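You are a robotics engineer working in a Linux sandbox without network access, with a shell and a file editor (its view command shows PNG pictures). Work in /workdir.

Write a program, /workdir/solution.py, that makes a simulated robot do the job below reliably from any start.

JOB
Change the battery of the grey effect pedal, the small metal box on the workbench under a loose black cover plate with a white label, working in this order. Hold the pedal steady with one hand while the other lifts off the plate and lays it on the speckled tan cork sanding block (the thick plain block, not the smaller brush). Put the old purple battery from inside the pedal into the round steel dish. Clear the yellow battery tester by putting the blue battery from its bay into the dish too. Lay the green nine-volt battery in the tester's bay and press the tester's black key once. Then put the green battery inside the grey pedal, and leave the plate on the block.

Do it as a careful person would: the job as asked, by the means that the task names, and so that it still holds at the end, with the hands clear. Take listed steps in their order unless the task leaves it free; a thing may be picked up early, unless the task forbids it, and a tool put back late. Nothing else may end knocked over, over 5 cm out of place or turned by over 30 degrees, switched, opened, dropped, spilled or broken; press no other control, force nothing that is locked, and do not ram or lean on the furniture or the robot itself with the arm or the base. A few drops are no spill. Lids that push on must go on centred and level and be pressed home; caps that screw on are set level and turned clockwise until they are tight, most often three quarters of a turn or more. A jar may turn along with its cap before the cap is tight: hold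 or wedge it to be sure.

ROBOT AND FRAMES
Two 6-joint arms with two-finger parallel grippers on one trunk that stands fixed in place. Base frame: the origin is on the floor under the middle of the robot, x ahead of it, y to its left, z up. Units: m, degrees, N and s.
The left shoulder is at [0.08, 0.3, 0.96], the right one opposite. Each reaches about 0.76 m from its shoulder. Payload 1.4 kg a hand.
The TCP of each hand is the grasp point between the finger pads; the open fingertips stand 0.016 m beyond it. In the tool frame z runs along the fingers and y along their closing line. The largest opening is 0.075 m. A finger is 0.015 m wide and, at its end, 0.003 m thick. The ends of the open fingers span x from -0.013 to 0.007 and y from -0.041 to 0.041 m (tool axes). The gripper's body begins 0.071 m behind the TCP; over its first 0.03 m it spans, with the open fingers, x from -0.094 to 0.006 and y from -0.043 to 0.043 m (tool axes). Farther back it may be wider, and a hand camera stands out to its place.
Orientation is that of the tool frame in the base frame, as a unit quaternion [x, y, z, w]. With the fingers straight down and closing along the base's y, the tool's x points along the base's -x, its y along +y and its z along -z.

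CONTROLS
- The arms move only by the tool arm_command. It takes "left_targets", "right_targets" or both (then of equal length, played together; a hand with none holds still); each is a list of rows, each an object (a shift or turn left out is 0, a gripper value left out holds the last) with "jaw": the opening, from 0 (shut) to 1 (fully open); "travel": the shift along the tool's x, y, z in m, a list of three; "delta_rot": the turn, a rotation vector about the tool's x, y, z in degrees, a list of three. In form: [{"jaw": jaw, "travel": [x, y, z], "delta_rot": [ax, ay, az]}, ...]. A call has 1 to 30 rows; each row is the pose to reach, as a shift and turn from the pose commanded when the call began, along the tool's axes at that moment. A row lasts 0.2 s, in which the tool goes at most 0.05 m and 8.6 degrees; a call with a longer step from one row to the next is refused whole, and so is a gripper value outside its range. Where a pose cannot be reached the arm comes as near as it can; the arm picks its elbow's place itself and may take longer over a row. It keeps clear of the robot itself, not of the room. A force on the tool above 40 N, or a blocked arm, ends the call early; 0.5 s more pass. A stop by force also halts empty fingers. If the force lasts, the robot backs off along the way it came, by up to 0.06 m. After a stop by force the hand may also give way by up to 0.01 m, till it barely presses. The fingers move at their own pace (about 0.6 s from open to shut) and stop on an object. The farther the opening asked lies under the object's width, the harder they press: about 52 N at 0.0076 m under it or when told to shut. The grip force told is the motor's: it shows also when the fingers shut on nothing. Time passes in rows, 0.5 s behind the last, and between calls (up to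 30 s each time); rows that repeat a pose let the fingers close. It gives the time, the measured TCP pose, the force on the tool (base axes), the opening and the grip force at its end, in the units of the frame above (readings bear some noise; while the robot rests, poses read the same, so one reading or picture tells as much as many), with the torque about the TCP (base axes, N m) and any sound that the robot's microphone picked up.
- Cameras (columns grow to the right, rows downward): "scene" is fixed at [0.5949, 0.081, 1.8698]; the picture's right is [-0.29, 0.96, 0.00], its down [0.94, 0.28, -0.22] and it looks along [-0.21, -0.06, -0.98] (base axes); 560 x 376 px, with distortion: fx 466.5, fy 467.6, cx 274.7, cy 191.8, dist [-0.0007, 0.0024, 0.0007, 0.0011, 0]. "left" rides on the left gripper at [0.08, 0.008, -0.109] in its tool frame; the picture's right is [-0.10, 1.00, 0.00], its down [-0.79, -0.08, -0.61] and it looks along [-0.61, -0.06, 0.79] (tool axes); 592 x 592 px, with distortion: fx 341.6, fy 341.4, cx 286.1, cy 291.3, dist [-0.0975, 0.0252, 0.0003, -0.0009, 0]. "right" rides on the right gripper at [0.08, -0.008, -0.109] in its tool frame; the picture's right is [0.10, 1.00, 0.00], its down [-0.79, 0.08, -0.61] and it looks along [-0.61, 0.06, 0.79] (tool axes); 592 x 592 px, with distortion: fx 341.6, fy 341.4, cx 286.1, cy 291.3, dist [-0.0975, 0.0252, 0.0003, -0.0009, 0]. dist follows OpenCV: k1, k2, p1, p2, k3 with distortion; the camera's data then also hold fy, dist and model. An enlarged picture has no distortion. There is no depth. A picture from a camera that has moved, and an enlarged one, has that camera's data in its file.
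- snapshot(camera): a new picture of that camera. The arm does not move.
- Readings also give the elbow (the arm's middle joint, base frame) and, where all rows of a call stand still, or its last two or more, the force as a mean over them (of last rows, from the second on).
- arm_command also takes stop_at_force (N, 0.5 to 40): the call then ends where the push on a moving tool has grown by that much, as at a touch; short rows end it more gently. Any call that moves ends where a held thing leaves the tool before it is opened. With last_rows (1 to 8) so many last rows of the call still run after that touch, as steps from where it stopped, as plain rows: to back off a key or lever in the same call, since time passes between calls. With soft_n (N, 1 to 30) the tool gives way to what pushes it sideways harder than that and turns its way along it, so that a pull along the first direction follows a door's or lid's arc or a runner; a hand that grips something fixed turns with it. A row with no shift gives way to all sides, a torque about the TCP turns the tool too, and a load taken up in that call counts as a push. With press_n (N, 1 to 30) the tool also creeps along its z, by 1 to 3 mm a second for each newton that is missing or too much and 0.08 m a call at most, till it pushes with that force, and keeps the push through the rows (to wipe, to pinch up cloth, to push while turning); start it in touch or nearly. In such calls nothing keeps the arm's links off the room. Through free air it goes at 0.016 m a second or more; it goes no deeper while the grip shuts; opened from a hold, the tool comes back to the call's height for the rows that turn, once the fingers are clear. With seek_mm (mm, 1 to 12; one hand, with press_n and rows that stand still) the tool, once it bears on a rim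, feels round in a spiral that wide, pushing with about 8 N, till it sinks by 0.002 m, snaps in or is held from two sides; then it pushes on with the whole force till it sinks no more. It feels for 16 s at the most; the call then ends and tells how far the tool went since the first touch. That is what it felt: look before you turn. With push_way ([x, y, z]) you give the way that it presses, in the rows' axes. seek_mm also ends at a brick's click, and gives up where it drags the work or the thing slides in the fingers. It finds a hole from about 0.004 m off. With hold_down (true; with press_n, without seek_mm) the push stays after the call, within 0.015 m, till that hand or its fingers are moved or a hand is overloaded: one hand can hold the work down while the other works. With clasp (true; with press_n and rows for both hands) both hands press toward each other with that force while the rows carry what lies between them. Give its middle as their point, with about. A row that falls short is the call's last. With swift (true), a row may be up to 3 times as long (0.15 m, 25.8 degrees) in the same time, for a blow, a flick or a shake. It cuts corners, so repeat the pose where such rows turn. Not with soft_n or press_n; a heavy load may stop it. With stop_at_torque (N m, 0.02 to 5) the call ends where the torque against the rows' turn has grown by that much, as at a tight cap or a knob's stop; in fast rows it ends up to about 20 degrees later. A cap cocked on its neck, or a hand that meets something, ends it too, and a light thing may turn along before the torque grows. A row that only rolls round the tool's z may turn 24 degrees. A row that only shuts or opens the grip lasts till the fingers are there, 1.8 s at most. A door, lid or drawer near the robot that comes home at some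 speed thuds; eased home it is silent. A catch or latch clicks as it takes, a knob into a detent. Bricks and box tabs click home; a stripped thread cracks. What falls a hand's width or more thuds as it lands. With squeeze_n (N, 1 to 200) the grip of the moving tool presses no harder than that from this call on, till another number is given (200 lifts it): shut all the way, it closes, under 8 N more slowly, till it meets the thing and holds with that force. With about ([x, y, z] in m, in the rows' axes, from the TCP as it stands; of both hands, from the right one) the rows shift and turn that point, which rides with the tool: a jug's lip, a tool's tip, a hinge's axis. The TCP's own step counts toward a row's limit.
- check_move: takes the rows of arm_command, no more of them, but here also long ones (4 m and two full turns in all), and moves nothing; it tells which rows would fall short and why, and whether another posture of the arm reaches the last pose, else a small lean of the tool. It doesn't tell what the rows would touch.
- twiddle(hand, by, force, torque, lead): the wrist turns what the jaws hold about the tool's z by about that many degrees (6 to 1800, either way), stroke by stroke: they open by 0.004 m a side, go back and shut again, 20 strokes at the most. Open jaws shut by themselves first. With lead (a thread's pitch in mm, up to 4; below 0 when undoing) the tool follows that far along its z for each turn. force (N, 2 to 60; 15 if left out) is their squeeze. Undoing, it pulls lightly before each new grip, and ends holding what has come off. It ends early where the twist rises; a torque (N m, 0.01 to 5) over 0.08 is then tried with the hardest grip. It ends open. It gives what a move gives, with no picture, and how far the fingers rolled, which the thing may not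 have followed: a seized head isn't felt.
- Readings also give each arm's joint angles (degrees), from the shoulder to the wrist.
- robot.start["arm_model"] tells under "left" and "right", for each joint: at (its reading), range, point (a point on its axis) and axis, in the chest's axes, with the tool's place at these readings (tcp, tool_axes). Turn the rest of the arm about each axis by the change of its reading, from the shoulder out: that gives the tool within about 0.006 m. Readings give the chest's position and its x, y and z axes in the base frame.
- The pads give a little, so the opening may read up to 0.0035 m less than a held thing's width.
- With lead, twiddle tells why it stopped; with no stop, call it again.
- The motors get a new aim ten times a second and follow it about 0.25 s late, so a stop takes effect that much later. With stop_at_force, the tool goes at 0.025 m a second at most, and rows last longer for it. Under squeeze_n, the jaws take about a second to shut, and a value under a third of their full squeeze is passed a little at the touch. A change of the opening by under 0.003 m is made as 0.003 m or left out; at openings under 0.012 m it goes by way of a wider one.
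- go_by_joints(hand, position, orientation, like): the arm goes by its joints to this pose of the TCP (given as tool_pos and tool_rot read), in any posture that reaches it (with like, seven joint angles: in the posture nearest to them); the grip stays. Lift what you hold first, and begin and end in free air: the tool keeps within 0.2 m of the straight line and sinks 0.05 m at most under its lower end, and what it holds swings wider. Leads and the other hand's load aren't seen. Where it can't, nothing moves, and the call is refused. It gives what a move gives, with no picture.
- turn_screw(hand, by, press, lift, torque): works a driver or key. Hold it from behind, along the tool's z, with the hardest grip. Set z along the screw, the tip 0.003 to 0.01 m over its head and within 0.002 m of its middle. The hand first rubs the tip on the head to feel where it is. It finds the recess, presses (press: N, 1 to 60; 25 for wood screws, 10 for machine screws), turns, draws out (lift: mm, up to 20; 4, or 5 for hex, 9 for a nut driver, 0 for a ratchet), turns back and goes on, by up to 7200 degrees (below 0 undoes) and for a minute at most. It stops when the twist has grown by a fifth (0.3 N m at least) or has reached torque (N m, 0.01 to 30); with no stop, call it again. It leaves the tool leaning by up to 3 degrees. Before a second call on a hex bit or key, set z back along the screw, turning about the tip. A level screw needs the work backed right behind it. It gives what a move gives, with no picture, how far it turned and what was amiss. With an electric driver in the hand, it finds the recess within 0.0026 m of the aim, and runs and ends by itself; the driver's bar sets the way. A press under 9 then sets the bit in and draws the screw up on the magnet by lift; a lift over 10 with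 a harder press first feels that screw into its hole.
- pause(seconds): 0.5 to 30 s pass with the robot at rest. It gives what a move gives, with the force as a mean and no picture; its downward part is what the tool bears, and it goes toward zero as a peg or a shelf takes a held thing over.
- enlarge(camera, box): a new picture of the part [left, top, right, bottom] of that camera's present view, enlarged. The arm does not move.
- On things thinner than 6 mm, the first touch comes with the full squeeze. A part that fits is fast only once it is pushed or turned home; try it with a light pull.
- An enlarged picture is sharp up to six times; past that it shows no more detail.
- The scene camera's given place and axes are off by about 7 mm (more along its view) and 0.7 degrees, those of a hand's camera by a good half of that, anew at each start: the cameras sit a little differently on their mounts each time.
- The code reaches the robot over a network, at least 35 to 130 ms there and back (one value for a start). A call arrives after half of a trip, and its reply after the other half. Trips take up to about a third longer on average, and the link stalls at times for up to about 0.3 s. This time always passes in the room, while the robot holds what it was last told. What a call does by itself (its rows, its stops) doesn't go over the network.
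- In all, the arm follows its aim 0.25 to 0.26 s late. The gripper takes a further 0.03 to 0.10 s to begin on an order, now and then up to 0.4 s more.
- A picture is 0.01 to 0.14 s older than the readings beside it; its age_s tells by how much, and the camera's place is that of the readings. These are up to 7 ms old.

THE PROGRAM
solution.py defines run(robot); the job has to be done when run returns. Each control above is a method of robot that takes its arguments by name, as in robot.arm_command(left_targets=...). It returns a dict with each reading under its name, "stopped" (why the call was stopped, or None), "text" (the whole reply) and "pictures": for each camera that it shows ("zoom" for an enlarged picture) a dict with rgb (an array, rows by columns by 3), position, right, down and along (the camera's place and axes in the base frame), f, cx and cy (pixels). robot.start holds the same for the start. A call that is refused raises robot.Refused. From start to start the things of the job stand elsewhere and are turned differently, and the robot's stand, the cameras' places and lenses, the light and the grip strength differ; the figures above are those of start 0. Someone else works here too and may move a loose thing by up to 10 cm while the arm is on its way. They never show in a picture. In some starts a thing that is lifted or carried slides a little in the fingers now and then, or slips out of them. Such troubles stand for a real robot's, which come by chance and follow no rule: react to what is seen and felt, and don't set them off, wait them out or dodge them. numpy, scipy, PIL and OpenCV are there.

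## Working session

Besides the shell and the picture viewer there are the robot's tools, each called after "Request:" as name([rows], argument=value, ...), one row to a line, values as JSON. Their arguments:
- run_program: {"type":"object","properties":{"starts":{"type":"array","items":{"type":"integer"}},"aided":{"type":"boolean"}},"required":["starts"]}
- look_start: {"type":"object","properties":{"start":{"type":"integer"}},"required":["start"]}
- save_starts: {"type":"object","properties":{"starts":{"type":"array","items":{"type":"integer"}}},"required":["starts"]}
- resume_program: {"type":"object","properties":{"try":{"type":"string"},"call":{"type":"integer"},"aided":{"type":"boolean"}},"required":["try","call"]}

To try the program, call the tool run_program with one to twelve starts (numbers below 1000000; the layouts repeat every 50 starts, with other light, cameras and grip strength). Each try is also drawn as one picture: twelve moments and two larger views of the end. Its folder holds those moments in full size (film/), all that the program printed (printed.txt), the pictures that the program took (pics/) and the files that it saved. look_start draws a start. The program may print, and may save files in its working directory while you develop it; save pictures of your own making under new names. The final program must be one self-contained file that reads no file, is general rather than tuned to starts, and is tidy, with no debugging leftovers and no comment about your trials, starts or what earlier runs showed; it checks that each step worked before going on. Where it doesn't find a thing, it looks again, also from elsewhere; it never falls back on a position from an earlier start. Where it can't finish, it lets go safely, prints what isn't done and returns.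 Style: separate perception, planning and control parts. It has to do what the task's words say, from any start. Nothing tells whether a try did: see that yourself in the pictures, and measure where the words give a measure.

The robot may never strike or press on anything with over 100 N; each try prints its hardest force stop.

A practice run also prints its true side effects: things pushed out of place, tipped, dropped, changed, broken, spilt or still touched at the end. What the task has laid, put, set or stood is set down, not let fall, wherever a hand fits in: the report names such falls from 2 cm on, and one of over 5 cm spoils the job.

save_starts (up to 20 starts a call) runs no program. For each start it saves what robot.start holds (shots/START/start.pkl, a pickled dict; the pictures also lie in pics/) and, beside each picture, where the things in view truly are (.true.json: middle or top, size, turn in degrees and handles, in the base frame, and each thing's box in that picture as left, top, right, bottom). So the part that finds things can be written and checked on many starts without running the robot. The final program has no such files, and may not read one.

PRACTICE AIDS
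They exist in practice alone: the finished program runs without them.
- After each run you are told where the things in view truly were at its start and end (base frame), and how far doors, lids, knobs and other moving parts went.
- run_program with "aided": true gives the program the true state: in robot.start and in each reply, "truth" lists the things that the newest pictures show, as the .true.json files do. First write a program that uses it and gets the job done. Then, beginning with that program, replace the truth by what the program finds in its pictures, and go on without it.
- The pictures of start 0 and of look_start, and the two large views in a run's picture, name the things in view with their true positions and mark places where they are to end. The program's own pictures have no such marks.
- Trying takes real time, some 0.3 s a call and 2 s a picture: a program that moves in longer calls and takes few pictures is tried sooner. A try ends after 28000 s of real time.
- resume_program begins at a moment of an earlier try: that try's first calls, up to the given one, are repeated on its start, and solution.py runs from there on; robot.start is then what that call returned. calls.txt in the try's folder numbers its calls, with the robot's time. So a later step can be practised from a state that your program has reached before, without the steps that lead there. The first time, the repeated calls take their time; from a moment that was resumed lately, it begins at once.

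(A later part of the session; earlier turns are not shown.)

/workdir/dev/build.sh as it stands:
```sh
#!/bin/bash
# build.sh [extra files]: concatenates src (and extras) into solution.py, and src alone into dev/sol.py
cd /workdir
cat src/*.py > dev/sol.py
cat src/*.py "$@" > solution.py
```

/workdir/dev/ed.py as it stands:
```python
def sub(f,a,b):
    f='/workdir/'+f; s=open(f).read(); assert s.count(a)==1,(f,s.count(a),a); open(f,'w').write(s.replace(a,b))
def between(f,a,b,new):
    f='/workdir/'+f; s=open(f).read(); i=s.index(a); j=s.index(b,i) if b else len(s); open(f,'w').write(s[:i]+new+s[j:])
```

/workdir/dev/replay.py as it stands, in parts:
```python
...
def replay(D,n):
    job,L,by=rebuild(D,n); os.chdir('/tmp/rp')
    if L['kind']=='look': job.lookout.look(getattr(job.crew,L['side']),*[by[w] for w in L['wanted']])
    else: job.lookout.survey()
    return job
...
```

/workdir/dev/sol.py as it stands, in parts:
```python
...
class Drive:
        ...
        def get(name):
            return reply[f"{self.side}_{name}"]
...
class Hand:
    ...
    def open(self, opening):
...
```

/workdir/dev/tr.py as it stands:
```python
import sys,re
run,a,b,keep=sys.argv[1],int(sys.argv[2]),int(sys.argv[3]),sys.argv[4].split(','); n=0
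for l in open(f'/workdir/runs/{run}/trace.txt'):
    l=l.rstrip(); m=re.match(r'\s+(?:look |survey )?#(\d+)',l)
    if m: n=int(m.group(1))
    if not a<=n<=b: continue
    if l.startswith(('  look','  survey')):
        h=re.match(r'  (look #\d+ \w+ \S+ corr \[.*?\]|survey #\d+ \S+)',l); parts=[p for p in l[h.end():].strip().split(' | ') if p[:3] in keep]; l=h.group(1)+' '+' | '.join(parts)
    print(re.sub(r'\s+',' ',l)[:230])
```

```bash
cd /workdir; cat src/42_grasps.py
```

```text
# ======================================================================================
# Planning: grasps, places and routes
# ======================================================================================

SAFE_HEIGHT = BENCH + 0.062
TIP = np.array([0.75, 0.0, 16.0]) * MM
Move = collections.namedtuple("Move", "cost hand anchor tool opening")
Move.__doc__ = "A tool pose in the frame of the thing `anchor`, and the opening to go with it."


@functools.lru_cache(None)
def fingertips(pitch, depth, level):
    """The tool pose whose fingers reach `depth` below z = 0, centred on x = 0 at z = -level."""
    R = lean(0, pitch)
    outline = np.array([(6.5, 0, -40), (6.5, 0, 16), (-5, 0, 16), (-49, 0, -32)]) * MM @ R.T
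    height = -depth - outline[:, 2].min()
    above = outline[:, 2] + height + level
    crossings = [np.interp(0, sorted(above[k:k + 2]), outline[k:k + 2, 0][np.argsort(above[k:k + 2])])
                 for k in range(3) if above[k] * above[k + 1] < 0]
    return Pose((-np.mean(crossings), 0, height), R)


def upright(thing):
    """A turn that renames the thing's axes so that z points up, and its half sizes then."""
    up = int(np.argmax(np.abs(thing.pose.R[2])))
    order = [(up + 1) % 3, (up + 2) % 3, up]
    R = np.eye(3)[:, order] * ([1, 1, 1] if thing.pose.R[2, up] > 0 else [1, -1, -1])
    return Pose(R=R), thing.shape.extent[order]


def grasps(thing, skews=(0,), few=False):
    """Ways to take a box from above: their costs, and the tool's poses in the box's frame."""
    axes, half = upright(thing)
    thin, costs, grips = half[2] < 3 * MM, [], []
    depths = {11: 0, 8: 0.4, 2.5: 3} if thin else {5: 0.6} if few else {11: 0, 8: 0.15, 6: 0.5, 4.5: 1.0}
    for quarter, skew in itertools.product(range(4), skews):
        length, width = half[quarter % 2], 2 * half[1 - quarter % 2]
        if width > OPENING - 2 * MM:
            continue
        frame = axes @ Pose(R=turn(Z, 90 * quarter + skew))
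        shifts = np.arange(-50, 51, 2) if thin else (0, -7, 7) if length > 0.02 and not few else (0,)
        for pitch, (depth, cost), shift in itertools.product(range(-30, 60, 5), depths.items(), shifts):
            tool = fingertips(pitch, depth * MM, min(half[2], depth * MM / 2))
            # Swung far ahead, the hand's camera has only a grazing view.
            costs.append(cost + (pitch / 50) ** 2 + (max(0, pitch - 30) / 12) ** 2 + abs(skew) / 12
                         + (0.012 if thin else 0.04) * abs(shift))
            grips.append(frame @ tool.shifted((shift * MM, 0, half[2])))
    return np.array(costs), Pose.stack(grips)


def seated(grip):
    """A grip once the shutting fingers have centred the thing and turned it square to them."""
    seat = grip.inverse()
    axis = seat.R[:, np.argmax(np.abs(seat.R[1]))]
    square = Rotation.align_vectors([Y], [axis * np.sign(axis[1])])[0].as_matrix()
    return Pose(seat.p * [1, 0, 1], square @ seat.R).inverse()


def width_at(thing, grip):
    return 2 * thing.shape.extent[np.argmax(np.abs(grip.R[:, 1]))]


def openings(thing, grip, spares):
    return {min(OPENING, round(width_at(thing, grip) + spare * MM, 3)) for spare in spares}


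def lowest(balls, pose):
    return (pose(balls[:, :3])[:, 2] - balls[:, 3]).min()


class Planner:
    """Chooses tool poses that an arm reaches with room around the hand."""

    RELAY = 2.5

    def __init__(self, scene):
        self.scene, self.setbacks, self.places = scene, [], []

    def headroom(self, pose, balls, *but):
        """How far to raise a pose for its balls to be over everything near it."""
        return max(0.0, self.scene.skyline(pose.p, 0.04, *but) + 6 * MM - lowest(balls, pose))

    def lift(self, thing, pose):
        return max(0.02, self.headroom(pose, thing.shape.balls, thing))

    @staticmethod
    def strain(hand, tools, lift):
        """The cost of nearing the arm's limits at each pose or on the way up from it."""
        margin = np.minimum(*(hand.calibration.solve(tools.raised(z))[1] for z in (0, lift)))
        spare = np.minimum(*(hand.calibration.spare(tools.raised(z)) for z in (0, lift)))
        cost = np.maximum(22 - np.minimum(margin, spare), 0) ** 2 / 220
        return np.where((margin > 4) & (spare > 0), cost + np.maximum(9 - spare, 0) ** 2 / 4, np.inf)

    def wariness(self, tools):
        """The cost of being like a tool pose that led to a mishap."""
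        return sum(2.5 * np.exp(-((tools.p - failed.p) ** 2).sum(-1) / 0.02 ** 2
                                - ((tools.R - failed.R) ** 2).sum((-2, -1)) / 0.3)
                   for failed in self.setbacks)

    def ranked(self, hand, anchor, costs, tools, lift, obstacles, widths, limit=np.inf):
        """Moves in the order of their cost, which grows as the gaps beside the hand narrow.

        `tools` are in the anchor's frame; `widths(tool)` gives the openings to choose from.
        """
        placed = anchor.pose @ tools
        costs, ready = costs + self.strain(hand, placed, lift) + self.wariness(placed), []
        for k in np.argsort(costs)[:400]:
            while ready and ready[0][0] <= costs[k]:
                yield heapq.heappop(ready)[2]
            if costs[k] >= limit:
                break
            options = [(np.inf, 0)]
            for opening in widths(tools[k]):
                balls = hand_balls(opening, hand.sign)
                gap = clearance(balls, placed[k].raised(3 * MM), obstacles, 7 * MM) / MM
                if gap > 0.7 and clearance(balls, placed[k], obstacles, MM) > -0.2 * MM:
                    options.append((costs[k] + (7 - gap) ** 2 / 12, opening))
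            cost, opening = min(options)
            if cost < limit and any(thing.spine for thing in obstacles):
                way = Pose.stack([placed[k].raised(z) for z in (0, lift + 0.02)])
                cost += max(hand.drive.model.jostling(q, obstacles) for q in hand.calibration.solve(way)[0])
            if cost < limit:
                heapq.heappush(ready, (cost, k, Move(cost, hand, anchor, tools[k], opening)))
        for _, _, move in sorted(ready):
            yield move

    def skews(self, thing):
        """The angles by which a battery has room to turn as the fingers shut on it."""
        others = self.scene.standing(thing)

        def has_room(angle):
            turned = Pose(thing.pose.p, turn(Z, angle) @ thing.pose.R).raised(3 * MM)
            return clearance(thing.shape.balls, turned, others, floor=False) > 1.5 * MM
        return [0] + [angle for angle in (-20, -10, 10, 20) if thing.shape.colour and has_room(angle)]

    def picks(self, hand, thing, costs, grips, screens=(), limit=np.inf):
        obstacles = [t for t in self.scene.standing() if t.name != thing.name] + list(screens)
        obstacles += [thing] * bool(thing.shape.colour)
        return self.ranked(hand, thing, costs, grips, self.lift(thing, thing.pose), obstacles,
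                           lambda grip: openings(thing, grip, (5, 9, 14, 20)), limit)

    def run_up(self, move):
        """From where to slide the fingers round the plate, as a shift in its frame.

        The plate all but fills the open hand, and a fingertip that lands on it tips it over.
        The shift is zero for other things, and where there is no room beyond the plate's end.
        """
        hand, thing = move.hand, move.anchor
        if thing is self.scene.plate:
            balls = hand_balls(move.opening, hand.sign)
            points = (thing.pose @ move.tool)(balls[:, :3])
            along = thing.pose.local(points[points[:, 2] < thing.top + 5 * MM])[:, 0]
            way = np.sign(along.mean())
            shift = X * way * (thing.shape.extent[0] + 7 * MM - (way * along).min())
            start = thing.pose @ move.tool.shifted(shift)
            if (clearance(balls, start, self.scene.standing()) > 3 * MM
                    and self.strain(hand, start, 0.02) < np.inf):
                return shift
        return np.zeros(3)

    def place(self, hand, thing, grip, goal, screens=(), limit=np.inf):
        """The best way to set down a thing held at `grip` (the tool's pose in its frame)."""
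        costs, spots = goal.spots(thing)
        if not len(costs):
            return None
        lift = self.lift(thing, goal.anchor.pose @ spots[0])
        return next(self.ranked(hand, goal.anchor, costs, spots @ grip, lift,
                                self.scene.standing(thing) + list(screens),
                                lambda _: openings(thing, grip, (4, 10)), limit), None)

    def transfer(self, hands, thing, goal, screens=(), least_lean=0):
        """The best pick that also lets the hand set the thing down at the goal, or None."""
        choice, limit, (costs, grips) = None, np.inf, grasps(thing, self.skews(thing))
        costs[-(thing.pose @ grips).R[:, 2, 2] > math.cos(math.radians(least_lean))] = np.inf
        for hand in hands:
            for pick in self.picks(hand, thing, costs, grips, screens):
                if pick.cost >= limit:
                    break
                place = self.place(hand, thing, seated(pick.tool), goal, screens, limit - pick.cost)
                if place:
                    limit = pick.cost + place.cost
                    choice = pick._replace(cost=limit)
        return choice

    def stops(self, near=None):
        """Bare places on the bench, in all headings; if `near` a place, only the best few."""
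        places = [(4 * max(0, 1 - room / 0.06) + (0 if near is None else 8 * np.linalg.norm(xy - near[:2])), xy)
                  for xy, room in self.places]
        places = sorted(places, key=lambda place: place[0])[:None if near is None else 24]
        return [(cost, xy, yaw) for cost, xy in places for yaw in range(0, 360, 30)]

    def relay(self, hands, thing, goal, limit):
        """A stop on the bench that gets the thing to the goal in two carries, or None.

        The first carry may have begun.
        """
        costs, grips = grasps(thing, few=True)
        carrier = next((hand for hand in hands if hand.load is thing), None)
        if carrier:
            costs, grips = np.r_[costs, np.inf], Pose.stack([*grips, carrier.grip])
        legs = np.full((2, len(hands), len(costs)), np.inf)
        for (h, hand), k in itertools.product(enumerate(hands), np.flatnonzero(costs < np.inf)):
            first = carrier is None and next(self.picks(hand, thing, costs[k:k + 1], grips[k:k + 1]), None)
            second = self.place(hand, thing, grips[k], goal, limit=8)
            legs[:, h, k] = first.cost if first else np.inf, costs[k] + second.cost if second else np.inf
        if carrier:
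            legs[0, hands.index(carrier), -1] = 0.0
        stops, bench = self.stops(), OnBench(self.scene, [])
        if not stops:
            return None
        rests = Pose.stack([bench.lying(thing, *xy, 0, yaw) for _, xy, yaw in stops])
        placed = bench.anchor.pose @ rests
        strains = np.array([self.strain(hand, placed[:, None] @ grips, 0.03) for hand in hands])
        bounds = [self.RELAY + stop[0] for stop in stops] + (legs[:, :, None] + strains).min((1, 3)).sum(0)
        choice = None
        for k in np.argsort(bounds)[:250]:
            if bounds[k] >= limit:
                break
            cost = self.RELAY + stops[k][0] + bench.crowding(thing, rests[k], 0.012)
            for leg in legs:
                moves = [next(self.picks(hand, thing.at(placed[k]), leg[h], grips, limit=limit - cost), None)
                         for h, hand in enumerate(hands) if cost < limit]
                cost += min([move.cost for move in moves if move], default=np.inf)
            if cost < limit:
                limit, choice = cost, OnBench(self.scene, [stops[k]])
        return choice

    def next_carry(self, hands, thing, goal, detours):
        """The pick to make next and its goal, which may be a stop on the way; or None."""
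        if goal.flat and abs(thing.pose.R[2, 2]) < 0.7 and detours < 3:
            stop = RolledFlat(self.scene, self.stops(thing.pose.p))
            pick = self.transfer(hands, thing, stop)
            if pick:
                return pick, stop
        goal.forget()
        pick = self.transfer(hands, thing, goal)
        limit = np.inf if pick is None else pick.cost - 2 * detours
        if thing.shape.colour and limit > 6:
            stop = self.relay(hands, thing, goal, limit)
            if stop is None and pick is None:
                stop = OnBench(self.scene, self.stops(np.array([0.45, 0.0])))
            first = stop and self.transfer(hands, thing, stop)
            if first:
                return first, stop
        return pick and (pick, goal)

    def set_down(self, hands, carrier, stop, goal, screens):
        """Where and how the carrier can put its load: as planned, or else as best it can."""
        thing = carrier.load
        choices = (lambda: stop, lambda: goal,
                   lambda: thing.shape.colour and self.relay(hands, thing, goal, np.inf),
                   lambda: OnBench(self.scene, self.stops(thing.pose.p)))
        for choice in filter(None, (choose() for choose in choices)):
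            choice.forget()
            move = self.place(carrier, thing, carrier.grip, choice, screens)
            if move:
                return move, choice
        return None

    def hold(self, hand, pick):
        """A pinch on the pedal's end wall or corner that leaves the other hand room for its pick.

        A corner slips out of fingers that lie flat on it or askew.
        """
        spots = [((56.2 * sx, 32.2 * sy), math.degrees(math.atan2(sy, sx)) + skew, pitch, 9,
                  0.3 + (skew / 11) ** 4 + (max(0, pitch - 45) / 8) ** 2)
                 for sx, sy, skew, pitch in itertools.product((1, -1), (1, -1), range(-16, 17, 8),
                                                              range(10, 60, 5))]
        spots += [((59.5 * sx, y), 0, pitch, depth, 0.3 + (9 - depth) / 4)
                  for sx, y, pitch, depth in itertools.product((1, -1), range(-16, 17, 8),
                                                               range(10, 60, 5), (9, 7))]
        costs, tools = [], []
        for (xy, heading, pitch, depth, cost), way in itertools.product(spots, (90, -90)):
            costs.append(cost + (pitch / 60) ** 2)
            tools.append(Pose(np.array([*xy, 24]) * MM, turn(Z, heading + way))
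                         @ fingertips(pitch, depth * MM, 0.0))
        other = [pick.hand.obstacle((pick.anchor.pose @ pick.tool).raised(z), pick.opening) for z in (0, 0.05)]
        return next(self.ranked(hand, self.scene.pedal, np.array(costs), Pose.stack(tools), 0.02,
                                self.scene.standing() + other, lambda _: (0.018, 0.022, 0.026)), None)

    def hold_and_pick(self, hands, goal):
        """The best pair of a hold on the pedal and a pick of the plate, or None."""
        plate, choice, limit = self.scene.plate, None, np.inf
        goal.forget()
        for hand, holder in itertools.permutations(hands):
            crossing = 1.5 * (hand.sign * goal.anchor.pose.p[1] < 0)
            for least_lean in (0, 28, 38, 48):
                draft = self.transfer([hand], plate, goal, least_lean=least_lean)
                if draft is None or crossing + draft.cost + 1 > limit:
                    break
                hold = self.hold(holder, draft)
                pick = hold and self.transfer([hand], plate, goal,
                                              [holder.obstacle(hold.anchor.pose @ hold.tool, 0.01)])
                if pick and crossing + hold.cost + pick.cost < limit:
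                    choice, limit = (hold, pick), crossing + hold.cost + pick.cost
        return choice

    def press(self, hand):
        """The shut fingertips on the middle of the tester's key."""
        tester = self.scene.tester
        yaws, pitches = np.mgrid[-60:61:15, 5:50:5].reshape(2, -1)
        tools = Pose.stack([Pose(KEY, turn(Z, yaw - tester.pose.yaw)) @ fingertips(pitch, 0.0, -MM)
                            for yaw, pitch in zip(yaws, pitches)])
        return next(self.ranked(hand, tester, (pitches / 30) ** 2 + (yaws / 150) ** 2, tools, 0.02,
                                self.scene.standing(tester), lambda _: (0.0,)), None)

    @staticmethod
    def viewpoint(hand, point, distance, swing=0.0, screens=()):
        """Joint angles from which the hand's camera has a good look at a point, or None."""
        bearing = math.degrees(math.atan2(*(point - hand.drive.model.points[0])[1::-1]))
        for share, pitch in itertools.product((1, 0), range(0, 45, 4)):
            R = lean(0.6 * bearing + share * swing, pitch)
            tool = Pose(point - R @ [0.028, 0, distance], R)
            tool = tool.raised(max(0, SAFE_HEIGHT + 0.015 - lowest(hand.balls(), tool)))
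            q, margin = hand.calibration.solve(tool)
            if (min(margin, hand.calibration.spare(tool)) > 10
                    and hand.drive.model.jostling(q, screens) < 2):
                return q
        return None

    @staticmethod
    def route(hand, goal, screens):
        """Joint waypoints to a place above `goal`, over the things and clear of the other hand.

        To gain room, the hand may first back away from the other one, and cross higher up.
        """
        balls, calibration, best = hand.balls(), hand.calibration, (np.inf, None)
        away = unit((hand.pose.p - screens[0].pose.p) * [1, 1, 0])

        def risen(q, height):
            while lowest(balls, calibration.pose(q)) < height and q[1] > -60:
                q = q - np.eye(6)[1] * 0.4
            return q

        def intrusion(a, b):
            poses = [calibration.pose(q) for q in np.linspace(a, b, 2 + int(np.abs(b - a).max() / 3))]
            gaps = [clearance(balls, pose, screens, 0.015, floor=False) for pose in poses]
            return np.mean((0.015 - np.array(gaps)) ** 2) / MM ** 2 * np.abs(b - a).max()

        for rise, back in sorted(itertools.product(np.arange(7) * 0.02, (0, 0.025, 0.05)), key=sum):
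            cost, height = (rise + back) / MM, SAFE_HEIGHT + rise
            if cost >= best[0]:
                break
            start, margin = calibration.solve(hand.pose.shifted(away * back)) if back else (hand.drive.q, 9)
            way = [start, risen(start, height), risen(goal, height), risen(goal, SAFE_HEIGHT)]
            crossing = [calibration.pose(q) for q in np.linspace(way[1], way[2], 15)]
            cost += 100 * max(0.0, SAFE_HEIGHT - 2 * MM - min(lowest(balls, pose) for pose in crossing)) / MM
            cost += sum(map(intrusion, [hand.drive.q, *way], way))
            if cost < best[0] and margin > 5 and (not back or lowest(balls, hand.pose) > SAFE_HEIGHT - 0.012):
                best = cost, way
        return best[1]
```

```bash
cd /workdir; cat src/60_drive.py src/62_hand.py dev/dbg.py dev/t55.py dev/replay.py
```

```text
# ======================================================================================
# Control: driving the joints
# ======================================================================================

class Mishap(Exception):
    """Something went otherwise than planned; the step can be tried again."""


class Slip(Mishap):
    """A load left the fingers."""


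class Misplaced(Mishap):
    """A thing is not where the plan had it."""


class Stuck(Exception):
    """The job cannot go on."""


class Drive:
    """Moves one arm's joints to where they are wanted, allowing for their friction.

    A joint rests short of its command by `PLAY`, on the side it came from, plus a `bias`.
    """

    PLAY = np.array([0.15, 0.5, 0.4, 0.33, 0.2, 0.2])

    def __init__(self, robot, side):
        self.robot, self.side = robot, side
        chest = Pose(robot.start["chest position"], np.array(robot.start["chest axes"]).T)
        self.model = Kinematics(robot.start["arm_model"][side], chest)
        self.lag, self.bias, self.sounds = np.zeros(6), np.zeros(6), []
        self.tool = self.q = self.opening = None
        self.read(robot.start)

    def read(self, reply):
        def get(name):
            return reply[f"{self.side}_{name}"]
        self.tool = Pose(get("tool_pos"), Rotation.from_quat(get("tool_rot")).as_matrix())
        q = np.array(get("joint angles"))[self.model.joints]
        tool, slopes = self.model.slopes(q)
        self.q = q + np.linalg.pinv(slopes[:3]) @ (self.tool.p - tool.p)
        self.opening = get("gripper_width")
        self.sounds.append(str(reply.get("heard", "")))

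    def _commands(self, path, speed):
        """Joint commands, one for each row, that lead along the path."""
        lag, start, commands = self.lag, self.q, []
        for goal in path:
            way = goal - start
            poses = [self.model.forward(start + way * share)[0] for share in np.linspace(0, 1, 7)]
            shift, angle = 6 * np.max([a.gap(b) for a, b in zip(poses, poses[1:])], 0)
            count = max(1, math.ceil(shift / (0.2 * speed)), math.ceil(angle / 5.5))
            slack = self.bias + np.sign(way) * self.PLAY - lag
            lag = lag + np.clip(slack, -2 * np.abs(way), 2 * np.abs(way))
            if way.any():
                commands += [start + way * share + lag for share in np.r_[1:count + 1, count] / count]
            start = goal
        return commands

    def _play(self, commands, jaw=None, **options):
        """One call with a row for each joint command, and one more for the jaw if given."""
        last = self.q + self.lag
        origin = self.model.forward(last)[0].inverse()
        steps = [origin @ self.model.forward(command)[0] for command in commands]
        rows = [{"travel": s.p.tolist(), "delta_rot": np.degrees(rotvec(s.R)).tolist()} for s in steps]
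        if jaw is not None:
            rows.append({**(rows[-1] if rows else {}), "jaw": jaw})
        reply = self.robot.arm_command(**{f"{self.side}_targets": rows}, **options)
        self.read(reply)
        stopped = reply["stopped"] or next((key for key in reply if "out of reach" in key), None)
        self.lag = self.bias.copy() if stopped else [last, *commands][-1] - self.q
        return stopped

    def follow(self, path, speed, free, dwell):
        """Go through joint waypoints and dwell some rows; gives the reason for an early stop."""
        last_way = path[-1] - (self.q if len(path) == 1 else path[-2])
        commands = self._commands(path, speed)
        commands += commands[-1:] * dwell
        for first in range(0, len(commands), 30):
            stopped = self._play(commands[first:first + 30])
            if stopped:
                return stopped
        if free:
            self.bias += 0.6 * (np.abs(last_way) > 0.5) * np.clip(path[-1] - self.q, -1, 1)
        return None

    def jaws(self, opening, squeeze=None, relax=False):
        """Work the fingers; with `relax` the arm first stops pushing on what it touches."""
        eased = self.q + self.bias + np.clip(self.lag - self.bias, -0.6 * self.PLAY, 0.6 * self.PLAY)
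        self._play([eased] * 2 * relax, float(np.clip(opening / OPENING, 0, 1)),
                   **({"squeeze_n": squeeze} if squeeze else {}))


# ======================================================================================
# Control: a hand with its camera
# ======================================================================================

class Hand:
    """Moves a gripper in true coordinates, and knows what it holds."""

    def __init__(self, robot, side):
        self.robot, self.side, self.sign = robot, side, 1 if side == "left" else -1
        self.drive = Drive(robot, side)
        self.calibration = Calibration(self.drive.model)
        self.mount = self.drive.tool.inverse() @ View(robot.start["pictures"][side]).pose
        self.gains = None
        self.load = self.grip = self.firm_grip = None

    @property
    def pose(self):
        return self.calibration.pose(self.drive.q)

    def balls(self):
        balls = hand_balls(round(self.drive.opening, 3), self.sign)
        if self.load is None:
            return balls
        load = self.load.shape.balls
        return np.vstack([balls, np.c_[self.grip.local(load[:, :3]), load[:, 3]]])

    def tip_balls(self):
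        """The points of the fingers and of their load."""
        balls = self.balls()
        return balls[balls[:, 3] == 0]

    def obstacle(self, pose=None, opening=None):
        """This hand as a thing to keep away from, as it is or as it will be."""
        q = self.drive.q if pose is None else self.calibration.solve(pose)[0]
        return Thing(f"{self.side} hand", hand_shape(opening or self.drive.opening, self.sign),
                     self.calibration.pose(q), self.drive.model.spine(q))

    # Seeing

    def calibrate_mount(self):
        """Fix the camera's place on the hand by where it sees the fingertips."""
        view = View(self.robot.enlarge(camera=self.side, box=[156, 150, 426, 420])["pictures"]["zoom"])
        view.pose = self.drive.tool.inverse() @ view.pose
        fingers = Thing("fingers", fingers_shape(self.drive.opening), Pose())
        fit = Fit(view, spread(4.5 * MM, 0.35), [(fingers, spread(0, 0))]).search()
        if fit.quality(fingers) < 0.65:
            return False
        self.mount = fit.camera
        return True

    def view(self):
        picture = self.robot.snapshot(camera=self.side)["pictures"][self.side]
        view = View(picture, 1.0 if self.gains is None else self.gains)
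        view.pose = self.pose @ self.mount
        balls = hand_balls(round(self.drive.opening, 3), self.sign)
        fingers, body = balls[:, 3] == 0, (balls[:, 3] > 0) & (balls[:, 0] < 0) & (balls[:, 2] > -0.1)
        for part in (fingers & (balls[:, 1] > 0), fingers & (balls[:, 1] < 0), body):
            view.cover(self.pose(balls[part, :3]), balls[part, 3] + 1.5 * MM)
        if self.gains is None:
            self.gains = view.balance()
        return view

    def check_grip(self, view, others):
        """Measure how the load sits in the fingers: it may slide and swing between them."""
        load = self.load.at(self.pose @ self.firm_grip.inverse())
        slopes = np.kron(np.eye(2), self.pose.R)
        slopes[:3, 3:] = np.cross(self.pose.R.T, load.pose.p - self.pose(TIP)).T
        # One picture tells distances worst, so the pick may have been off along the line of sight.
        depth, fits = np.r_[unit(load.pose.p - view.pose.p) * 2 * MM, 0, 0, 0], []
        for slide, swing in ((1.2 * MM, 2), (5 * MM, 12)):
            play = np.diag(np.r_[slide, 0.8 * MM, slide, np.radians([1.5, swing, 1.5])] ** 2)
            doubt = slopes @ play @ slopes.T + np.outer(depth, depth)
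            fits.append(Fit(view, spread(0, 0), [(load, doubt)], others).search(12, 2))
            if fits[0].quality(load) > 0.88 and fits[0].cost < 12:
                break
        firm, loose = (fit.quality(load) - 0.01 * fit.cost for fit in (fits[0], fits[-1]))
        fit = fits[-1] if loose > firm + 0.12 else fits[0]
        if fit.quality(load) > 0.5:
            self.load.pose = fit.pose_of(load)
            self.grip = self.load.pose.inverse() @ self.pose
            if fit is not fits[0]:
                self.firm_grip = self.grip

    def hide_in(self, view):
        """Mark this arm as hiding part of another camera's picture."""
        joints, balls = self.drive.model.forward(self.drive.q)[1], self.balls()
        for k in range(1, 4):
            view.cover(joints[k:k + 2], np.full(2, 0.045))
        for part in (balls[:, 2] > -0.06, (balls[:, 2] <= -0.06) & (balls[:, 0] < 0), balls[:, 0] >= 0.02):
            view.cover(self.pose(balls[part, :3]), balls[part, 3] + 4 * MM)

    # Moving

    def angles(self, pose):
        q, margin = self.calibration.solve(pose)
        if margin < 0.5:
            raise Mishap(f"the {self.side} arm does not reach there")
        return q

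    def follow(self, path, speed, free=True):
        """Go through joint waypoints. Near full stretch the arm is given time to come to rest."""
        ends = Pose.stack([self.pose, self.calibration.pose(path[-1])])
        dwell = 5 if self.calibration.spare(ends).min() < 8 else 0
        stopped = self.drive.follow(path, speed, free, dwell)
        if self.load is not None:
            self.load.pose = self.pose @ self.grip.inverse()
            if stopped:
                self.drive.jaws(0.0)
            if not self.has_load():
                lost = self._let_go(TUMBLED)
                raise Slip(f"the {lost.name} slipped out of the {self.side} hand", lost)
        if stopped:
            raise Mishap(f"the {self.side} arm stopped ({stopped})")

    def go(self, pose, speed=0.06, free=True):
        """Move the tool along a straight line."""
        count = math.ceil(max(self.pose.gap(pose)[0], MM) / 0.025)
        way = [self.angles(self.pose.toward(pose, (k + 1) / count)) for k in range(count)]
        self.follow(way, speed, free)

    def rise(self, by, speed=0.06):
        """Straight up as far as the arm reaches, else up at the shoulder."""
        goal = self.pose.raised(by)
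        if self.calibration.solve(goal)[1] > 2 and self.calibration.spare(goal) > 5:
            self.go(goal, speed)
        else:
            self.follow([self.drive.q - np.eye(6)[1] * by / 0.008], speed)

    def miss(self, goal):
        """How far the tool is from a goal: across the fingers, along them, in height, in heading."""
        across = unit(goal.R[:, 1] * [1, 1, 0])
        error, along = goal.p - self.pose.p, np.cross(across, Z)
        return np.array([error @ across, error @ along, error[2],
                         math.degrees(math.asin(self.pose.R[:, 1] @ along))])

    def trim(self, goal, tolerance):
        """Small sideways corrections, made at the wrist, where friction matters least."""
        across, scale = unit(goal.R[:, 1] * [1, 1, 0]), np.array([1 / MM, 1 / MM, 0.3 / MM, 1])
        gain, last, height = 0.9, np.zeros(4), self.miss(goal)[2]
        for _ in range(4):
            miss = self.miss(goal) - [0, 0, height, 0]
            if (np.abs(miss) < 0.6 * np.array([tolerance, 1.5 * tolerance, np.inf, 1.2])).all():
                return
            if miss * scale @ last < -0.5 * last @ last:
                gain /= 2
            last, slopes = miss * scale, self.drive.model.slopes(self.drive.q)[1][:, 3:]
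            slopes = scale[:, None] * np.array([across @ slopes[:3], np.cross(across, Z) @ slopes[:3],
                                                slopes[2], np.degrees(slopes[5])])
            step = np.linalg.solve(slopes.T @ slopes + 0.05 * np.eye(3), slopes.T @ last)
            self.follow([self.drive.q + np.r_[0, 0, 0, gain * np.clip(step, -2, 2)]], 0.03, free=False)

    def steer(self, goal, tolerance):
        """Bring the tool closer to a goal; tells whether it was there already."""
        miss, angle = np.abs(self.miss(goal)), self.pose.gap(goal)[1]
        if (miss < [tolerance, 1.5 * tolerance + 0.5 * MM, 4 * MM, 1.2 + tolerance / MM / 2]).all() and angle < 4:
            return True
        if miss[:3].max() > 4 * MM or angle > 3:
            self.go(goal)
        self.trim(goal, tolerance)
        return False

    def lower(self, point, push=0.0, slack=2 * MM):
        """Down to a point in the present attitude; gives how far above it the tool ends.

        The arm is soft: aiming `push` lower only makes sure of a touch.
        """
        R, extra, short = self.pose.R, 0.0, np.inf
        for _ in range(3):
            self.go(Pose(point - Z * (push + extra), R), 0.025, free=False)
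            last, short = short, self.pose.p[2] - point[2]
            if short < slack or last - short < 2 * MM:
                break
            extra = min(short, 5 * MM)
        return short

    # Gripping

    def _let_go(self, doubt):
        thing, self.load, self.grip, self.firm_grip = self.load, None, None, None
        thing.held, thing.doubt, thing.trust = False, doubt, 0.0
        return thing

    def open(self, opening):
        if self.load is not None:
            width, eased = width_at(self.load, self.grip), opening - 3.2 * MM
            self._let_go(TOUCHED)
            self.drive.jaws(opening, relax=True)
            # Fingers that stay short are wedged between two walls, and would take them along.
            if self.drive.opening < opening - 0.7 * MM and eased > width:
                self.drive.jaws(eased)
        elif abs(opening - self.drive.opening) > 1.5 * MM:
            self.drive.jaws(opening)

    def has_load(self):
        return -7 * MM < self.drive.opening - width_at(self.load, self.grip) < 4 * MM

    def take(self, thing, squeeze):
        """Shut the fingers on a thing."""
        opening = self.drive.opening
        self.drive.jaws(0.0, squeeze)
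        self.load, self.grip = thing, seated(thing.pose.inverse() @ self.pose)
        if not self.has_load():
            self._let_go(TUMBLED)
            self.drive.jaws(opening)
            raise Mishap(f"the {self.side} hand missed the {thing.name}")
        # A battery held by its ends is shorter where the fingers are over its terminals.
        missing = max(0.0, width_at(thing, self.grip) - self.drive.opening - MM)
        self.grip = self.firm_grip = self.grip.shifted(-X * abs(self.grip.R[0, 1]) * missing / 2)
        thing.held = True


# ---- debugging harness (not part of the final program)
import pickle, time, traceback, builtins
np.set_printoptions(suppress=True,precision=1,linewidth=200)
_out=open('trace.txt','w')
def note(*a): builtins.print(*a,file=_out,flush=True)
_NAMES={'grey effect pedal':'pedal','pedal base plate':'plate','battery tester':'tester','sanding block':'block','steel parts dish':'dish','old nine-volt battery':'purple battery','blue nine-volt battery':'blue battery','green nine-volt battery':'green battery'}
class Spy:
    def __init__(s,robot): s.r=robot; s.start=robot.start; s.Refused=robot.Refused; s.n=0; s.truth={}; s.pic=None; s.views=[]
    def __getattr__(s,n):
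        def f(**k):
            r=getattr(s.r,n)(**k); s.n+=1
            for t in r.get('truth',[]) or []:
                if t['name'] in _NAMES: s.truth[_NAMES[t['name']]]=t
            if r.get('pictures'): s.pic=list(r['pictures'].values())[0]; s.picn=s.n
            if n=='arm_command':
                h='left' if 'left_targets' in k else 'right'; rows=k[h+'_targets']
                extra=[f'{kk}={str(v)[:160]}' for kk,v in r.items() if v and not kk.startswith(('left_','right_','chest','text','pictures','clock','truth','left joints','right joints'))]
                note(f"   #{s.n} t={r['clock']:.0f} {h} rows={len(rows)}",f"jaw={rows[-1]['jaw']*75:.1f}" if 'jaw' in rows[-1] else '',np.array(r[h+'_tool_pos'])*1e3,'w=%.1f g=%.0f F='%(r[h+'_gripper_width']*1e3,r[h+'_gripper_force']),np.array(r[h+'_contact_force']),*extra)
            return r
        return f
def _ypr(T):
    y=T.R[:,1]; yaw=math.degrees(math.atan2(-y[0],y[1])); f=turn(Z,yaw)[:,0]; z=T.R[:,2]
    return f'yaw {yaw:.0f} pitch {math.degrees(math.atan2(z@f,-z[2])):.0f} roll {math.degrees(math.asin(y[2])):.0f}'
def _mv(m):
    if m is None: return 'None'
    T=m.anchor.pose@m.tool
    return f'{m.hand.side} {m.anchor.name} cost {m.cost:.2f} at {T.p*1e3} {_ypr(T)} open {m.opening*1e3:.0f}'
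def _wrap(cls,name,before=None,after=None):
    f=getattr(cls,name)
    def g(self,*a,**k):
        if before: before(self,*a,**k)
        t=time.process_time(); r=f(self,*a,**k)
        if after: after(self,r,time.process_time()-t,*a,**k)
        return r
    setattr(cls,name,g)
_fits=[]
for _n in('search','refine'): _wrap(Fit,_n,after=lambda f,r,t,*a,**k:_fits.append(f) if not _fits or _fits[-1] is not f else None)
def _draw(job,tag):
    if not _fits: return
    im=np.uint8(255*(_fits[-1].view.rgb[:,:,::-1]/255)**0.8); im[_fits[-1].view.covered]//=2; im=cv2.resize(im,None,fx=1.5,fy=1.5,interpolation=cv2.INTER_CUBIC); done=set()
    for f in _fits[::-1]:
        for t,e in zip(f.things,f.edges()):
            if t.name in done or not len(e): continue
            done.add(t.name); o,s=e.match(f.view,2)
            for p,oo,ss in zip(e.pixels,o,s):
                q=(p+.5)*1.5-.5; cv2.circle(im,(int(q[0]*16),int(q[1]*16)),16,(0,255,0) if ss>.5 and abs(oo)<1.5 else (0,0,255),-1,cv2.LINE_AA,4)
    cv2.imwrite(f'v{job.robot.picn:03d}_{tag}.jpg',im,[1,88])
def _things(job,seen):
    Q={}
    for f in _fits:
        for t in f.things:
            if t.name in f.matched: Q[t.name]=(f.quality(t),f.seen[t.name])
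    o=[]
    for t in job.scene.things:
        if t.name in Q:
            tr=job.robot.truth.get(t.name); e=''
            if tr and t.pose is not None: e=f" e{(t.pose.p-tr['centre'])*1e3}{wrap(t.pose.yaw-tr['yaw'],360 if 'batt' in t.name else 180):.0f}" if t.name!='dish' else f" e{(t.pose.p-tr['centre'])*1e3}"
            o.append(f"{t.name[:3]}{'' if t in seen else '*' if t.held else '?'} {Q[t.name][0]:.2f}/{Q[t.name][1]}{e}")
    return ' | '.join(o)
_looks=[]
def _save(L,kind,hand,w):
    def P(p): return None if p is None else (p.p.copy(),p.R.copy())
    _looks.append(dict(kind=kind,side=hand and hand.side,wanted=[t.name for t in w],opened=not L.scene.covered(L.scene.pedal),things=[(t.name,P(t.pose),t.doubt.copy(),t.held) for t in L.scene.things],trust={t.name:t.trust for t in L.scene.things},
        hands={h.side:dict(q=h.drive.q.copy(),opening=h.drive.opening,state=h.calibration.state.copy(),cov=h.calibration.cov.copy(),last=h.calibration.last,mount=P(h.mount),gains=h.gains,load=h.load and h.load.name,grip=P(h.grip),firm=P(h.firm_grip)) for h in L.crew.hands},gains=L.gains))
def _keep(L):
    p=dict(L.robot.pic); p['rgb']=cv2.imencode('.jpg',p['rgb'][:,:,::-1],[1,97,cv2.IMWRITE_JPEG_SAMPLING_FACTOR,cv2.IMWRITE_JPEG_SAMPLING_FACTOR_444])[1]
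    _looks[-1].update(pic=p,n=L.robot.picn,truth=dict(L.robot.truth),after=[(t.name,t.pose and (t.pose.p,t.pose.R)) for t in L.scene.things])
def _prelook(job,hand,*w): _fits.clear(); hand.before=hand.pose; _save(job,'look',hand,w)
def _look(job,seen,t,hand,*w):
    note(f'  look #{job.robot.picn} {hand.side} {t:.1f}s/m{hand.calibration.spare(hand.pose):.0f} corr',hand.before.twist_to(hand.pose)*np.r_[[1e3]*3,[57.3]*3],_things(job,seen)); _draw(job,hand.side); _keep(job)
    if hand.load is not None: G=hand.grip.inverse(); note('     grip',G.p*1e3,'SLID' if hand.grip is hand.firm_grip else '',_ypr(hand.pose),'load tilt',np.degrees(np.arcsin(hand.load.pose.R[2,:2])))
_wrap(Lookout,'look',_prelook,_look)
_wrap(Lookout,'survey',lambda j:(_fits.clear(),j.crew.park(*j.crew.idle()),_save(j,'survey',None,())),lambda j,seen,t:(note(f'  survey #{j.robot.picn} {t:.1f}s',_things(j,seen)),_draw(j,'scene'),_keep(j)))
_wrap(Hand,'calibrate_mount',lambda h:_fits.clear(),lambda h,r,t:note('  mount',h.side,r,h.mount.p*1e3,_fits[-1].quality(_fits[-1].things[0])))
_wrap(Hand,'steer',lambda h,g,tol:note('  steer miss',h.miss(g)*[1e3,1e3,1e3,1],'angle %.1f'%h.pose.gap(g)[1]))
_wrap(Hand,'lower',None,lambda h,r,t,p,*a,**k:note('  lowered; off by',(h.pose.p-p)*1e3,a,k))
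_wrap(Job,'approach',lambda j,m,*a,**k:note(' approach',_mv(m)))
_wrap(Planner,'next_carry',None,lambda j,r,t,*a:note(f' plan {t:.1f}s',r and (_mv(r[0]),'->',r[1].anchor.name,getattr(r[1],'places',[''])[0])))
_wrap(Job,'move',lambda j,t,*a,**k:note('MOVE',t.name))
_wrap(Lookout,'inspect',lambda j,t,*a,**k:note('INSPECT',t.name))
def print(*a): builtins.print(*a); note('PRINT',*a)
def main(spy): Job(spy).run()
def run(robot):
    t=time.time(); spy=Spy(robot)
    try: main(spy)
    except Exception: note(traceback.format_exc()); builtins.print(traceback.format_exc()[-500:])
    pickle.dump(dict(start={k:v for k,v in robot.start.items() if k!='pictures'},looks=_looks),open('looks.pkl','wb'))
    note('TRUTH',*[f"{k[:3]} {np.array(v['centre'])*1e3} yaw {v.get('yaw')} tilt {v.get('tilt')};" for k,v in spy.truth.items()])
    builtins.print('real time %.0f'%(time.time()-t))
"""replay looks that want a battery: tilt and error against truth. args: run:n,n,... or glob (then inspect-like looks in containers)"""
import sys; sys.path.insert(0,'/workdir/dev')
import replay; from replay import *; from replay import _fits
replay._out=open(os.devnull,'w'); P=builtins.print
def one(D,n,seq=None):
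    job,L,by=rebuild(D,n); os.chdir('/tmp/rp'); t=by[L['wanted'][0]]
    if seq: t.pose,t.doubt,t.trust=seq.pose,seq.doubt,min(seq.trust,t.trust)
    t0=time.time(); seen=job.lookout.look(getattr(job.crew,L['side']),t); T=L['truth']
    ref=min((by[k] for k in('tester','pedal','dish')),key=lambda r:np.linalg.norm(r.pose.p-t.pose.p))
    e=(t.pose.p-T[t.name]['centre']-ref.pose.p+T[ref.name]['centre'])*1e3
    return t,t in seen,e,np.degrees(np.arccos(min(1,abs(t.pose.R[2,2])))),T[t.name]['tilt'],time.time()-t0
for arg in sys.argv[1:]:
    if ':' in arg:
        run,ns=arg.split(':'); D=load(run); t=None
        for n in map(int,ns.split(',')):
            t,s,e,a,b,dt=one(D,n,t); P(run,n,t.name[:3],'seen' if s else 'NOT',e,'tilt %.0f/%d trust %.2f %.1fs'%(a,b,t.trust,dt))
        continue
    for f in sorted(glob.glob(f'/workdir/runs/{arg}/looks.pkl')):
        D=pickle.load(open(f,'rb')); o=[]
        for l in D['looks']:
            if l.get('n') and l['kind']=='look' and l['wanted'] and 'batt' in l['wanted'][0] and l.get('trust',{}).get(l['wanted'][0])==0 and l['truth'][l['wanted'][0]]['centre'][2]>0.895:
                t,s,e,a,b,dt=one(D,l['n']); o.append(f"{t.name[:1]}{l['n']}:{t.trust*100:.0f}"+('' if s else ' NOT')+(f' {e} {a:.0f}/{b}' if abs(a-b)>3 or b>3 or np.abs(e).max()>3 else ''))
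        P(f.split('/')[3],' '.join(o))
"""Offline replay of one look: replay(run, n) rebuilds the state and calls Lookout.look again."""
import sys,os; sys.path.insert(0,'/workdir/dev')
src=open('/workdir/dev/sol.py').read()+open('/workdir/dev/dbg.py').read().replace("open('trace.txt','w')","__import__('sys').stdout")
exec(src)
import glob
os.makedirs('/tmp/rp',exist_ok=True)
class Fake:
    Refused=RuntimeError
    def __init__(s,start,L): s.start=start; s.L=L; s.truth=L['truth']; s.picn=L['n']; s.pic=dict(L['pic']); s.pic['rgb']=cv2.imdecode(L['pic']['rgb'],1)[:,:,::-1].copy()
    def snapshot(s,camera): return {'pictures':{camera:s.pic}}
def load(run):
    return pickle.load(open(glob.glob(f'/workdir/runs/{run}*/looks.pkl')[0],'rb'))
def rebuild(D,n):
    L=next(l for l in D['looks'] if l.get('n')==n); start=dict(D['start'])
    start['pictures']=pickle.load(open('/workdir/shots/0/start.pkl','rb'))['pictures']
    job=Job(Fake(start,L)); P=lambda p:None if p is None else Pose(*p)
    by={t.name:t for t in job.scene.things}
    for name,p,d,h in L['things']: by[name].pose,by[name].doubt,by[name].held=P(p),d,h
    for name,v in L.get('trust',{}).items(): by[name].trust=v
    for h in job.crew.hands:
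        s=L['hands'][h.side]; h.drive.q,h.drive.opening=s['q'],s['opening']; c=h.calibration; c.state,c.cov,c.last=s['state'].copy(),s['cov'].copy(),s['last']
        LL=[l for l in D['looks'] if 'n' in l]
        for a,b in zip(LL,LL[1:]):
            if a['n']<n and a['side']==h.side:
                c2=Calibration(h.drive.model); c2.state=b['hands'][h.side]['state']; q=a['hands'][h.side]['q']; c.map_shifts.append(c2.pose(q).p-h.drive.model.forward(q)[0].p)
        h.mount,h.gains,h.load,h.grip,h.firm_grip=P(s['mount']),s['gains'],by.get(s['load']),P(s['grip']),P(s['firm'])
    job.lookout.gains=L['gains']; job.crew.park=lambda *a:None
    return job,L,by
def replay(D,n):
    job,L,by=rebuild(D,n); os.chdir('/tmp/rp')
    if L['kind']=='look': job.lookout.look(getattr(job.crew,L['side']),*[by[w] for w in L['wanted']])
    else: job.lookout.survey()
    return job
if __name__=='__main__':
    D=load(sys.argv[1])
    for n in (map(int,sys.argv[2:]) if sys.argv[2:] else [l['n'] for l in D['looks'] if 'n' in l]): replay(D,n)
```

```bash
cd /workdir; dev/build.sh dev/dbg.py; python - <<'E'
import sys; sys.path.insert(0,'/workdir/dev')
from ed import *
sub('dev/replay.py',""".replace("open('trace.txt','w')","__import__('sys').stdout")""",""".replace("open('trace.txt','w')","open(os.devnull,'w') if os.environ.get('QUIET') else __import__('sys').stdout")""")
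E
(QUIET=1 OMP_NUM_THREADS=1 timeout 560 python dev/t55.py '025*' > /tmp/a.txt 2>&1 &) ; QUIET=1 OMP_NUM_THREADS=1 timeout 560 python dev/t55.py '028*' | cut -c1-400; sleep 5; cut -c1-400 /tmp/a.txt
```

```text
028_start12 p95:81 p126:78 b129:95 b183:74 g232:95 g256:96 g274:82
028_start31 p69:75 p100:88 b103:93 b144:94 g171:94 g182:95 g200:80
028_start35 p71:98 [-2.6 -2.   3.9] 10/0 p105:79 b108:96 b148:87 g186:96 g197:93 g219:68
028_start39 p94:97 [-2.8 -0.   3.3] 9/0 p123:77 b126:90 b187:67 g214:98 g226:96 g249:98 [-1.8 -0.4  2.6] 9/0
028_start4 p62:96 [-2.1 -0.7  3.5] 11/0 p82:97 b84:95 [-4.2 -1.   7.2] 28/0 b128:65 b135:70 [-0.5  1.3  1.9] 13/0 g164:95 g173:95 g198:73
028_start50 p60:81 p86:65 b89:94 b136:81 g172:98 g189:97 g213:81
028_start51 p79:79 [1.5 4.8 0.5] 0/0 p126:87 [-3.6  1.   3.6] 4/0 b129:95 b168:73 g193:85 [ 1.3  0.2 -0. ] 16/21 g204:87 [-0.1 -0.6  1.2] 17/21 g211:85 [ 0.  -0.7  1.1] 17/21 g217:85 [ 4.   1.9 -4.5] 0/21 g226:86 [ 0.2 -0.7  1.1] 17/21 g232:83 [ 4.   2.1 -4.5] 0/21 g244:84 [ 0.3 -0.4  1. ] 18/21 g250:81 [ 2.5  0.5 -1.2] 15/21 g256:81 [ 1.2 -0.1 -0.2] 19/21 g270:84 [ 3.8  2.  -4.5] 0/21
028_start53 p83:80 p103:86 b106:95 b150:68 g184:96 [3.  1.3 0.5] 0/0 g197:98 g221:79
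028_start56 p58:74 p74:90 p89:95 p131:89 b134:95 b178:93 g210:98 g231:97 g256:73
025_start12 p82:81 p113:84 [-4.6  0.6  4.7] 8/0 b116:95 b131:95 b151:77 g202:97 g213:94 g236:75
025_start31 p77:77 p110:67 b113:93 b152:79 g176:97 g187:98 g213:89 [-23.1 -14.1  18.7] 15/0
025_start32 p62:97 [-2.5 -1.7  4. ] 10/0 p90:74 b93:97 b132:77 g179:98 g190:98 g212:72
025_start33 p72:83 p106:92 b109:94 b148:79 [ 2.6  0.9 -2. ] 10/0 g189:97 g198:98 g231:83
025_start35 p61:95 [-3.2 -2.2  4.8] 9/0 p87:82 b90:96 b143:86 g171:95 g180:96 g226:80
Traceback (most recent call last):
  File "/workdir/dev/t55.py", line 22, in <module>
    t,s,e,a,b,dt=one(D,l['n']); o.append(f"{t.name[:1]}{l['n']}:{t.trust*100:.0f}"+('' if s else ' NOT')+(f' {e} {a:.0f}/{b}' if abs(a-b)>3 or b>3 or np.abs(e).max()>3 else ''))
                 ~~~^^^^^^^^^^
  File "/workdir/dev/t55.py", line 9, in one
    ref=min((by[k] for k in('tester','pedal','dish')),key=lambda r:np.linalg.norm(r.pose.p-t.pose.p))
  File "/workdir/dev/t55.py", line 9, in <lambda>
    ref=min((by[k] for k in('tester','pedal','dish')),key=lambda r:np.linalg.norm(r.pose.p-t.pose.p))
                                                                                  ^^^^^^^^
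AttributeError: 'NoneType' object has no attribute 'p'
```

```bash
cd /workdir; python dev/tr.py 028_start51 250 268 gre,tes,ped | cut -c1-260
```

```text
look #250 right 4.7s/m34 corr [ 0.8 0.9 -0.6 -0.1 0. -0. ] ped 0.87/231 e[ 3.1 -1.4 -0. ]0 | tes 0.89/220 e[ 2.6 -0.4 0. ]-1 | gre 0.70/24 e[ 6.2 1.2 -4.5]-1
 plan 2.4s ('right green battery cost 12.97 at [ 551.5 -123.9 923.6] yaw 2 pitch 30 roll 0 open 68', '->', 'bench', (np.float64(0.2666666666666666), array([ 0.5, -0. ]), 270))
 approach right green battery cost 12.97 at [ 551.5 -123.9 923.6] yaw 2 pitch 30 roll 0 open 68
 #251 t=630 right rows=3 [ 552.8 -128.8 951.7] w=68.4 g=0 F= [ 0.5 -1.3 0.7]
look #252 right 5.4s/m39 corr [-0.4 -0.1 0.7 -0.2 0.3 0. ] ped 0.84/191 e[ 3.4 -1.2 -0. ]-0 | tes 0.87/220 e[ 2.8 -0.5 0. ]-0 | gre 0.75/50 e[ 4.3 -0.5 -0.1]-2
PRINT Trying again: the green battery is not where it was.
 #253 t=640 right rows=20 [ 267.6 -331.2 1049. ] w=68.4 g=0 F= [ 1.9 -0.3 2.3]
survey #254 1.9s ped 0.86/245 e[ 3.4 -1.2 -0. ]-0 | tes 0.81/198 e[ 2.8 -0.5 0. ]-0 | gre 0.91/42 e[ 4.3 -0.5 -0.1]-2
MOVE green battery
INSPECT green battery
 #255 t=647 right rows=19 [ 521.1 -138.7 991.7] w=68.4 g=0 F= [-3.2 -1.8 -0.7]
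look #256 right 3.5s/m34 corr [ 0.3 0.4 -0.5 0.1 -0.1 -0.1] ped 0.84/236 e[ 3.1 -1.3 -0. ]-0 | tes 0.88/220 e[ 2.9 -0.3 0. ]-0 | gre 0.16/16 e[ 4.3 -0.8 -0.2]-2
 plan 2.1s ('right green battery cost 19.85 at [ 552.4 -125.6 924.5] yaw 1 pitch 26 roll -1 open 68', '->', 'pedal', '')
 approach right green battery cost 19.85 at [ 552.4 -125.6 924.5] yaw 1 pitch 26 roll -1 open 68
 #257 t=654 right rows=4 [ 551.9 -130.8 945. ] w=68.4 g=0 F= [-1.3 -2.1 0.1]
look #258 right 8.4s/m28 corr [0. 0. 0. 0. 0. 0.] ped? 0.14/179 e[ 3.1 -1.3 -0. ]-0 | tes? 0.26/77 e[ 2.9 -0.3 0. ]-0 | gre? 0.16/39 e[ 4.3 -0.8 -0.2]-2
 #259 t=664 right rows=2 [ 553.3 -131. 930.9] w=68.4 g=0 F= [1.8 0.2 1.8]
look #260 right 4.5s/m28 corr [-1. -0.1 0.3 -0.1 -0.1 0. ] ped 0.91/139 e[ 5. -1.3 -0. ]-1 | tes 0.87/211 e[ 4.2 -0.4 0. ]-0 | gre 0.07/8 e[ 5.9 -0.3 -0.2]-2
 steer miss [1.1 0.6 4.4 0.2] angle 0.5
 #261 t=670 right rows=2 [ 555.1 -129.1 934.6] w=68.4 g=0 F= [6.3 2.2 0.8]
 #262 t=670 right rows=2 [ 554.7 -128.9 934.1] w=68.4 g=0 F= [3.1 0.7 0.5]
 #263 t=672 right rows=2 [ 551.1 -131. 931.1] w=68.4 g=0 F= [-4.4 -1.5 -2.3]
 #264 t=673 right rows=2 [ 554.8 -129.2 932. ] w=68.4 g=0 F= [5.8 3.1 0. ]
look #265 right 10.2s/m29 corr [-0.7 -1.2 -9.3 -0.4 0.5 0. ] ped 0.81/124 e[13. 3.5 -0. ]1 | tes 0.74/208 e[13.6 2.3 0. ]-2 | gre 0.78/48 e[13.6 2.4 -2.6]44
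PRINT Trying again: the green battery is not where it was.
 #266 t=685 right rows=4 [ 553.4 -129.2 953.1] w=68.4 g=0 F= [-9.7 -4.4 -4.2]
 #267 t=690 right rows=22 [ 264.1 -330.2 1053. ] w=68.4 g=0 F= [-0.4 1. -2.7]
survey #268 2.1s ped 0.86/245 e[13. 3.5 -0. ]1 | tes 0.81/198 e[13.6 2.3 0. ]-2 | gre 0.70/33 e[13.6 2.4 -2.6]44
MOVE green battery
INSPECT green battery
```

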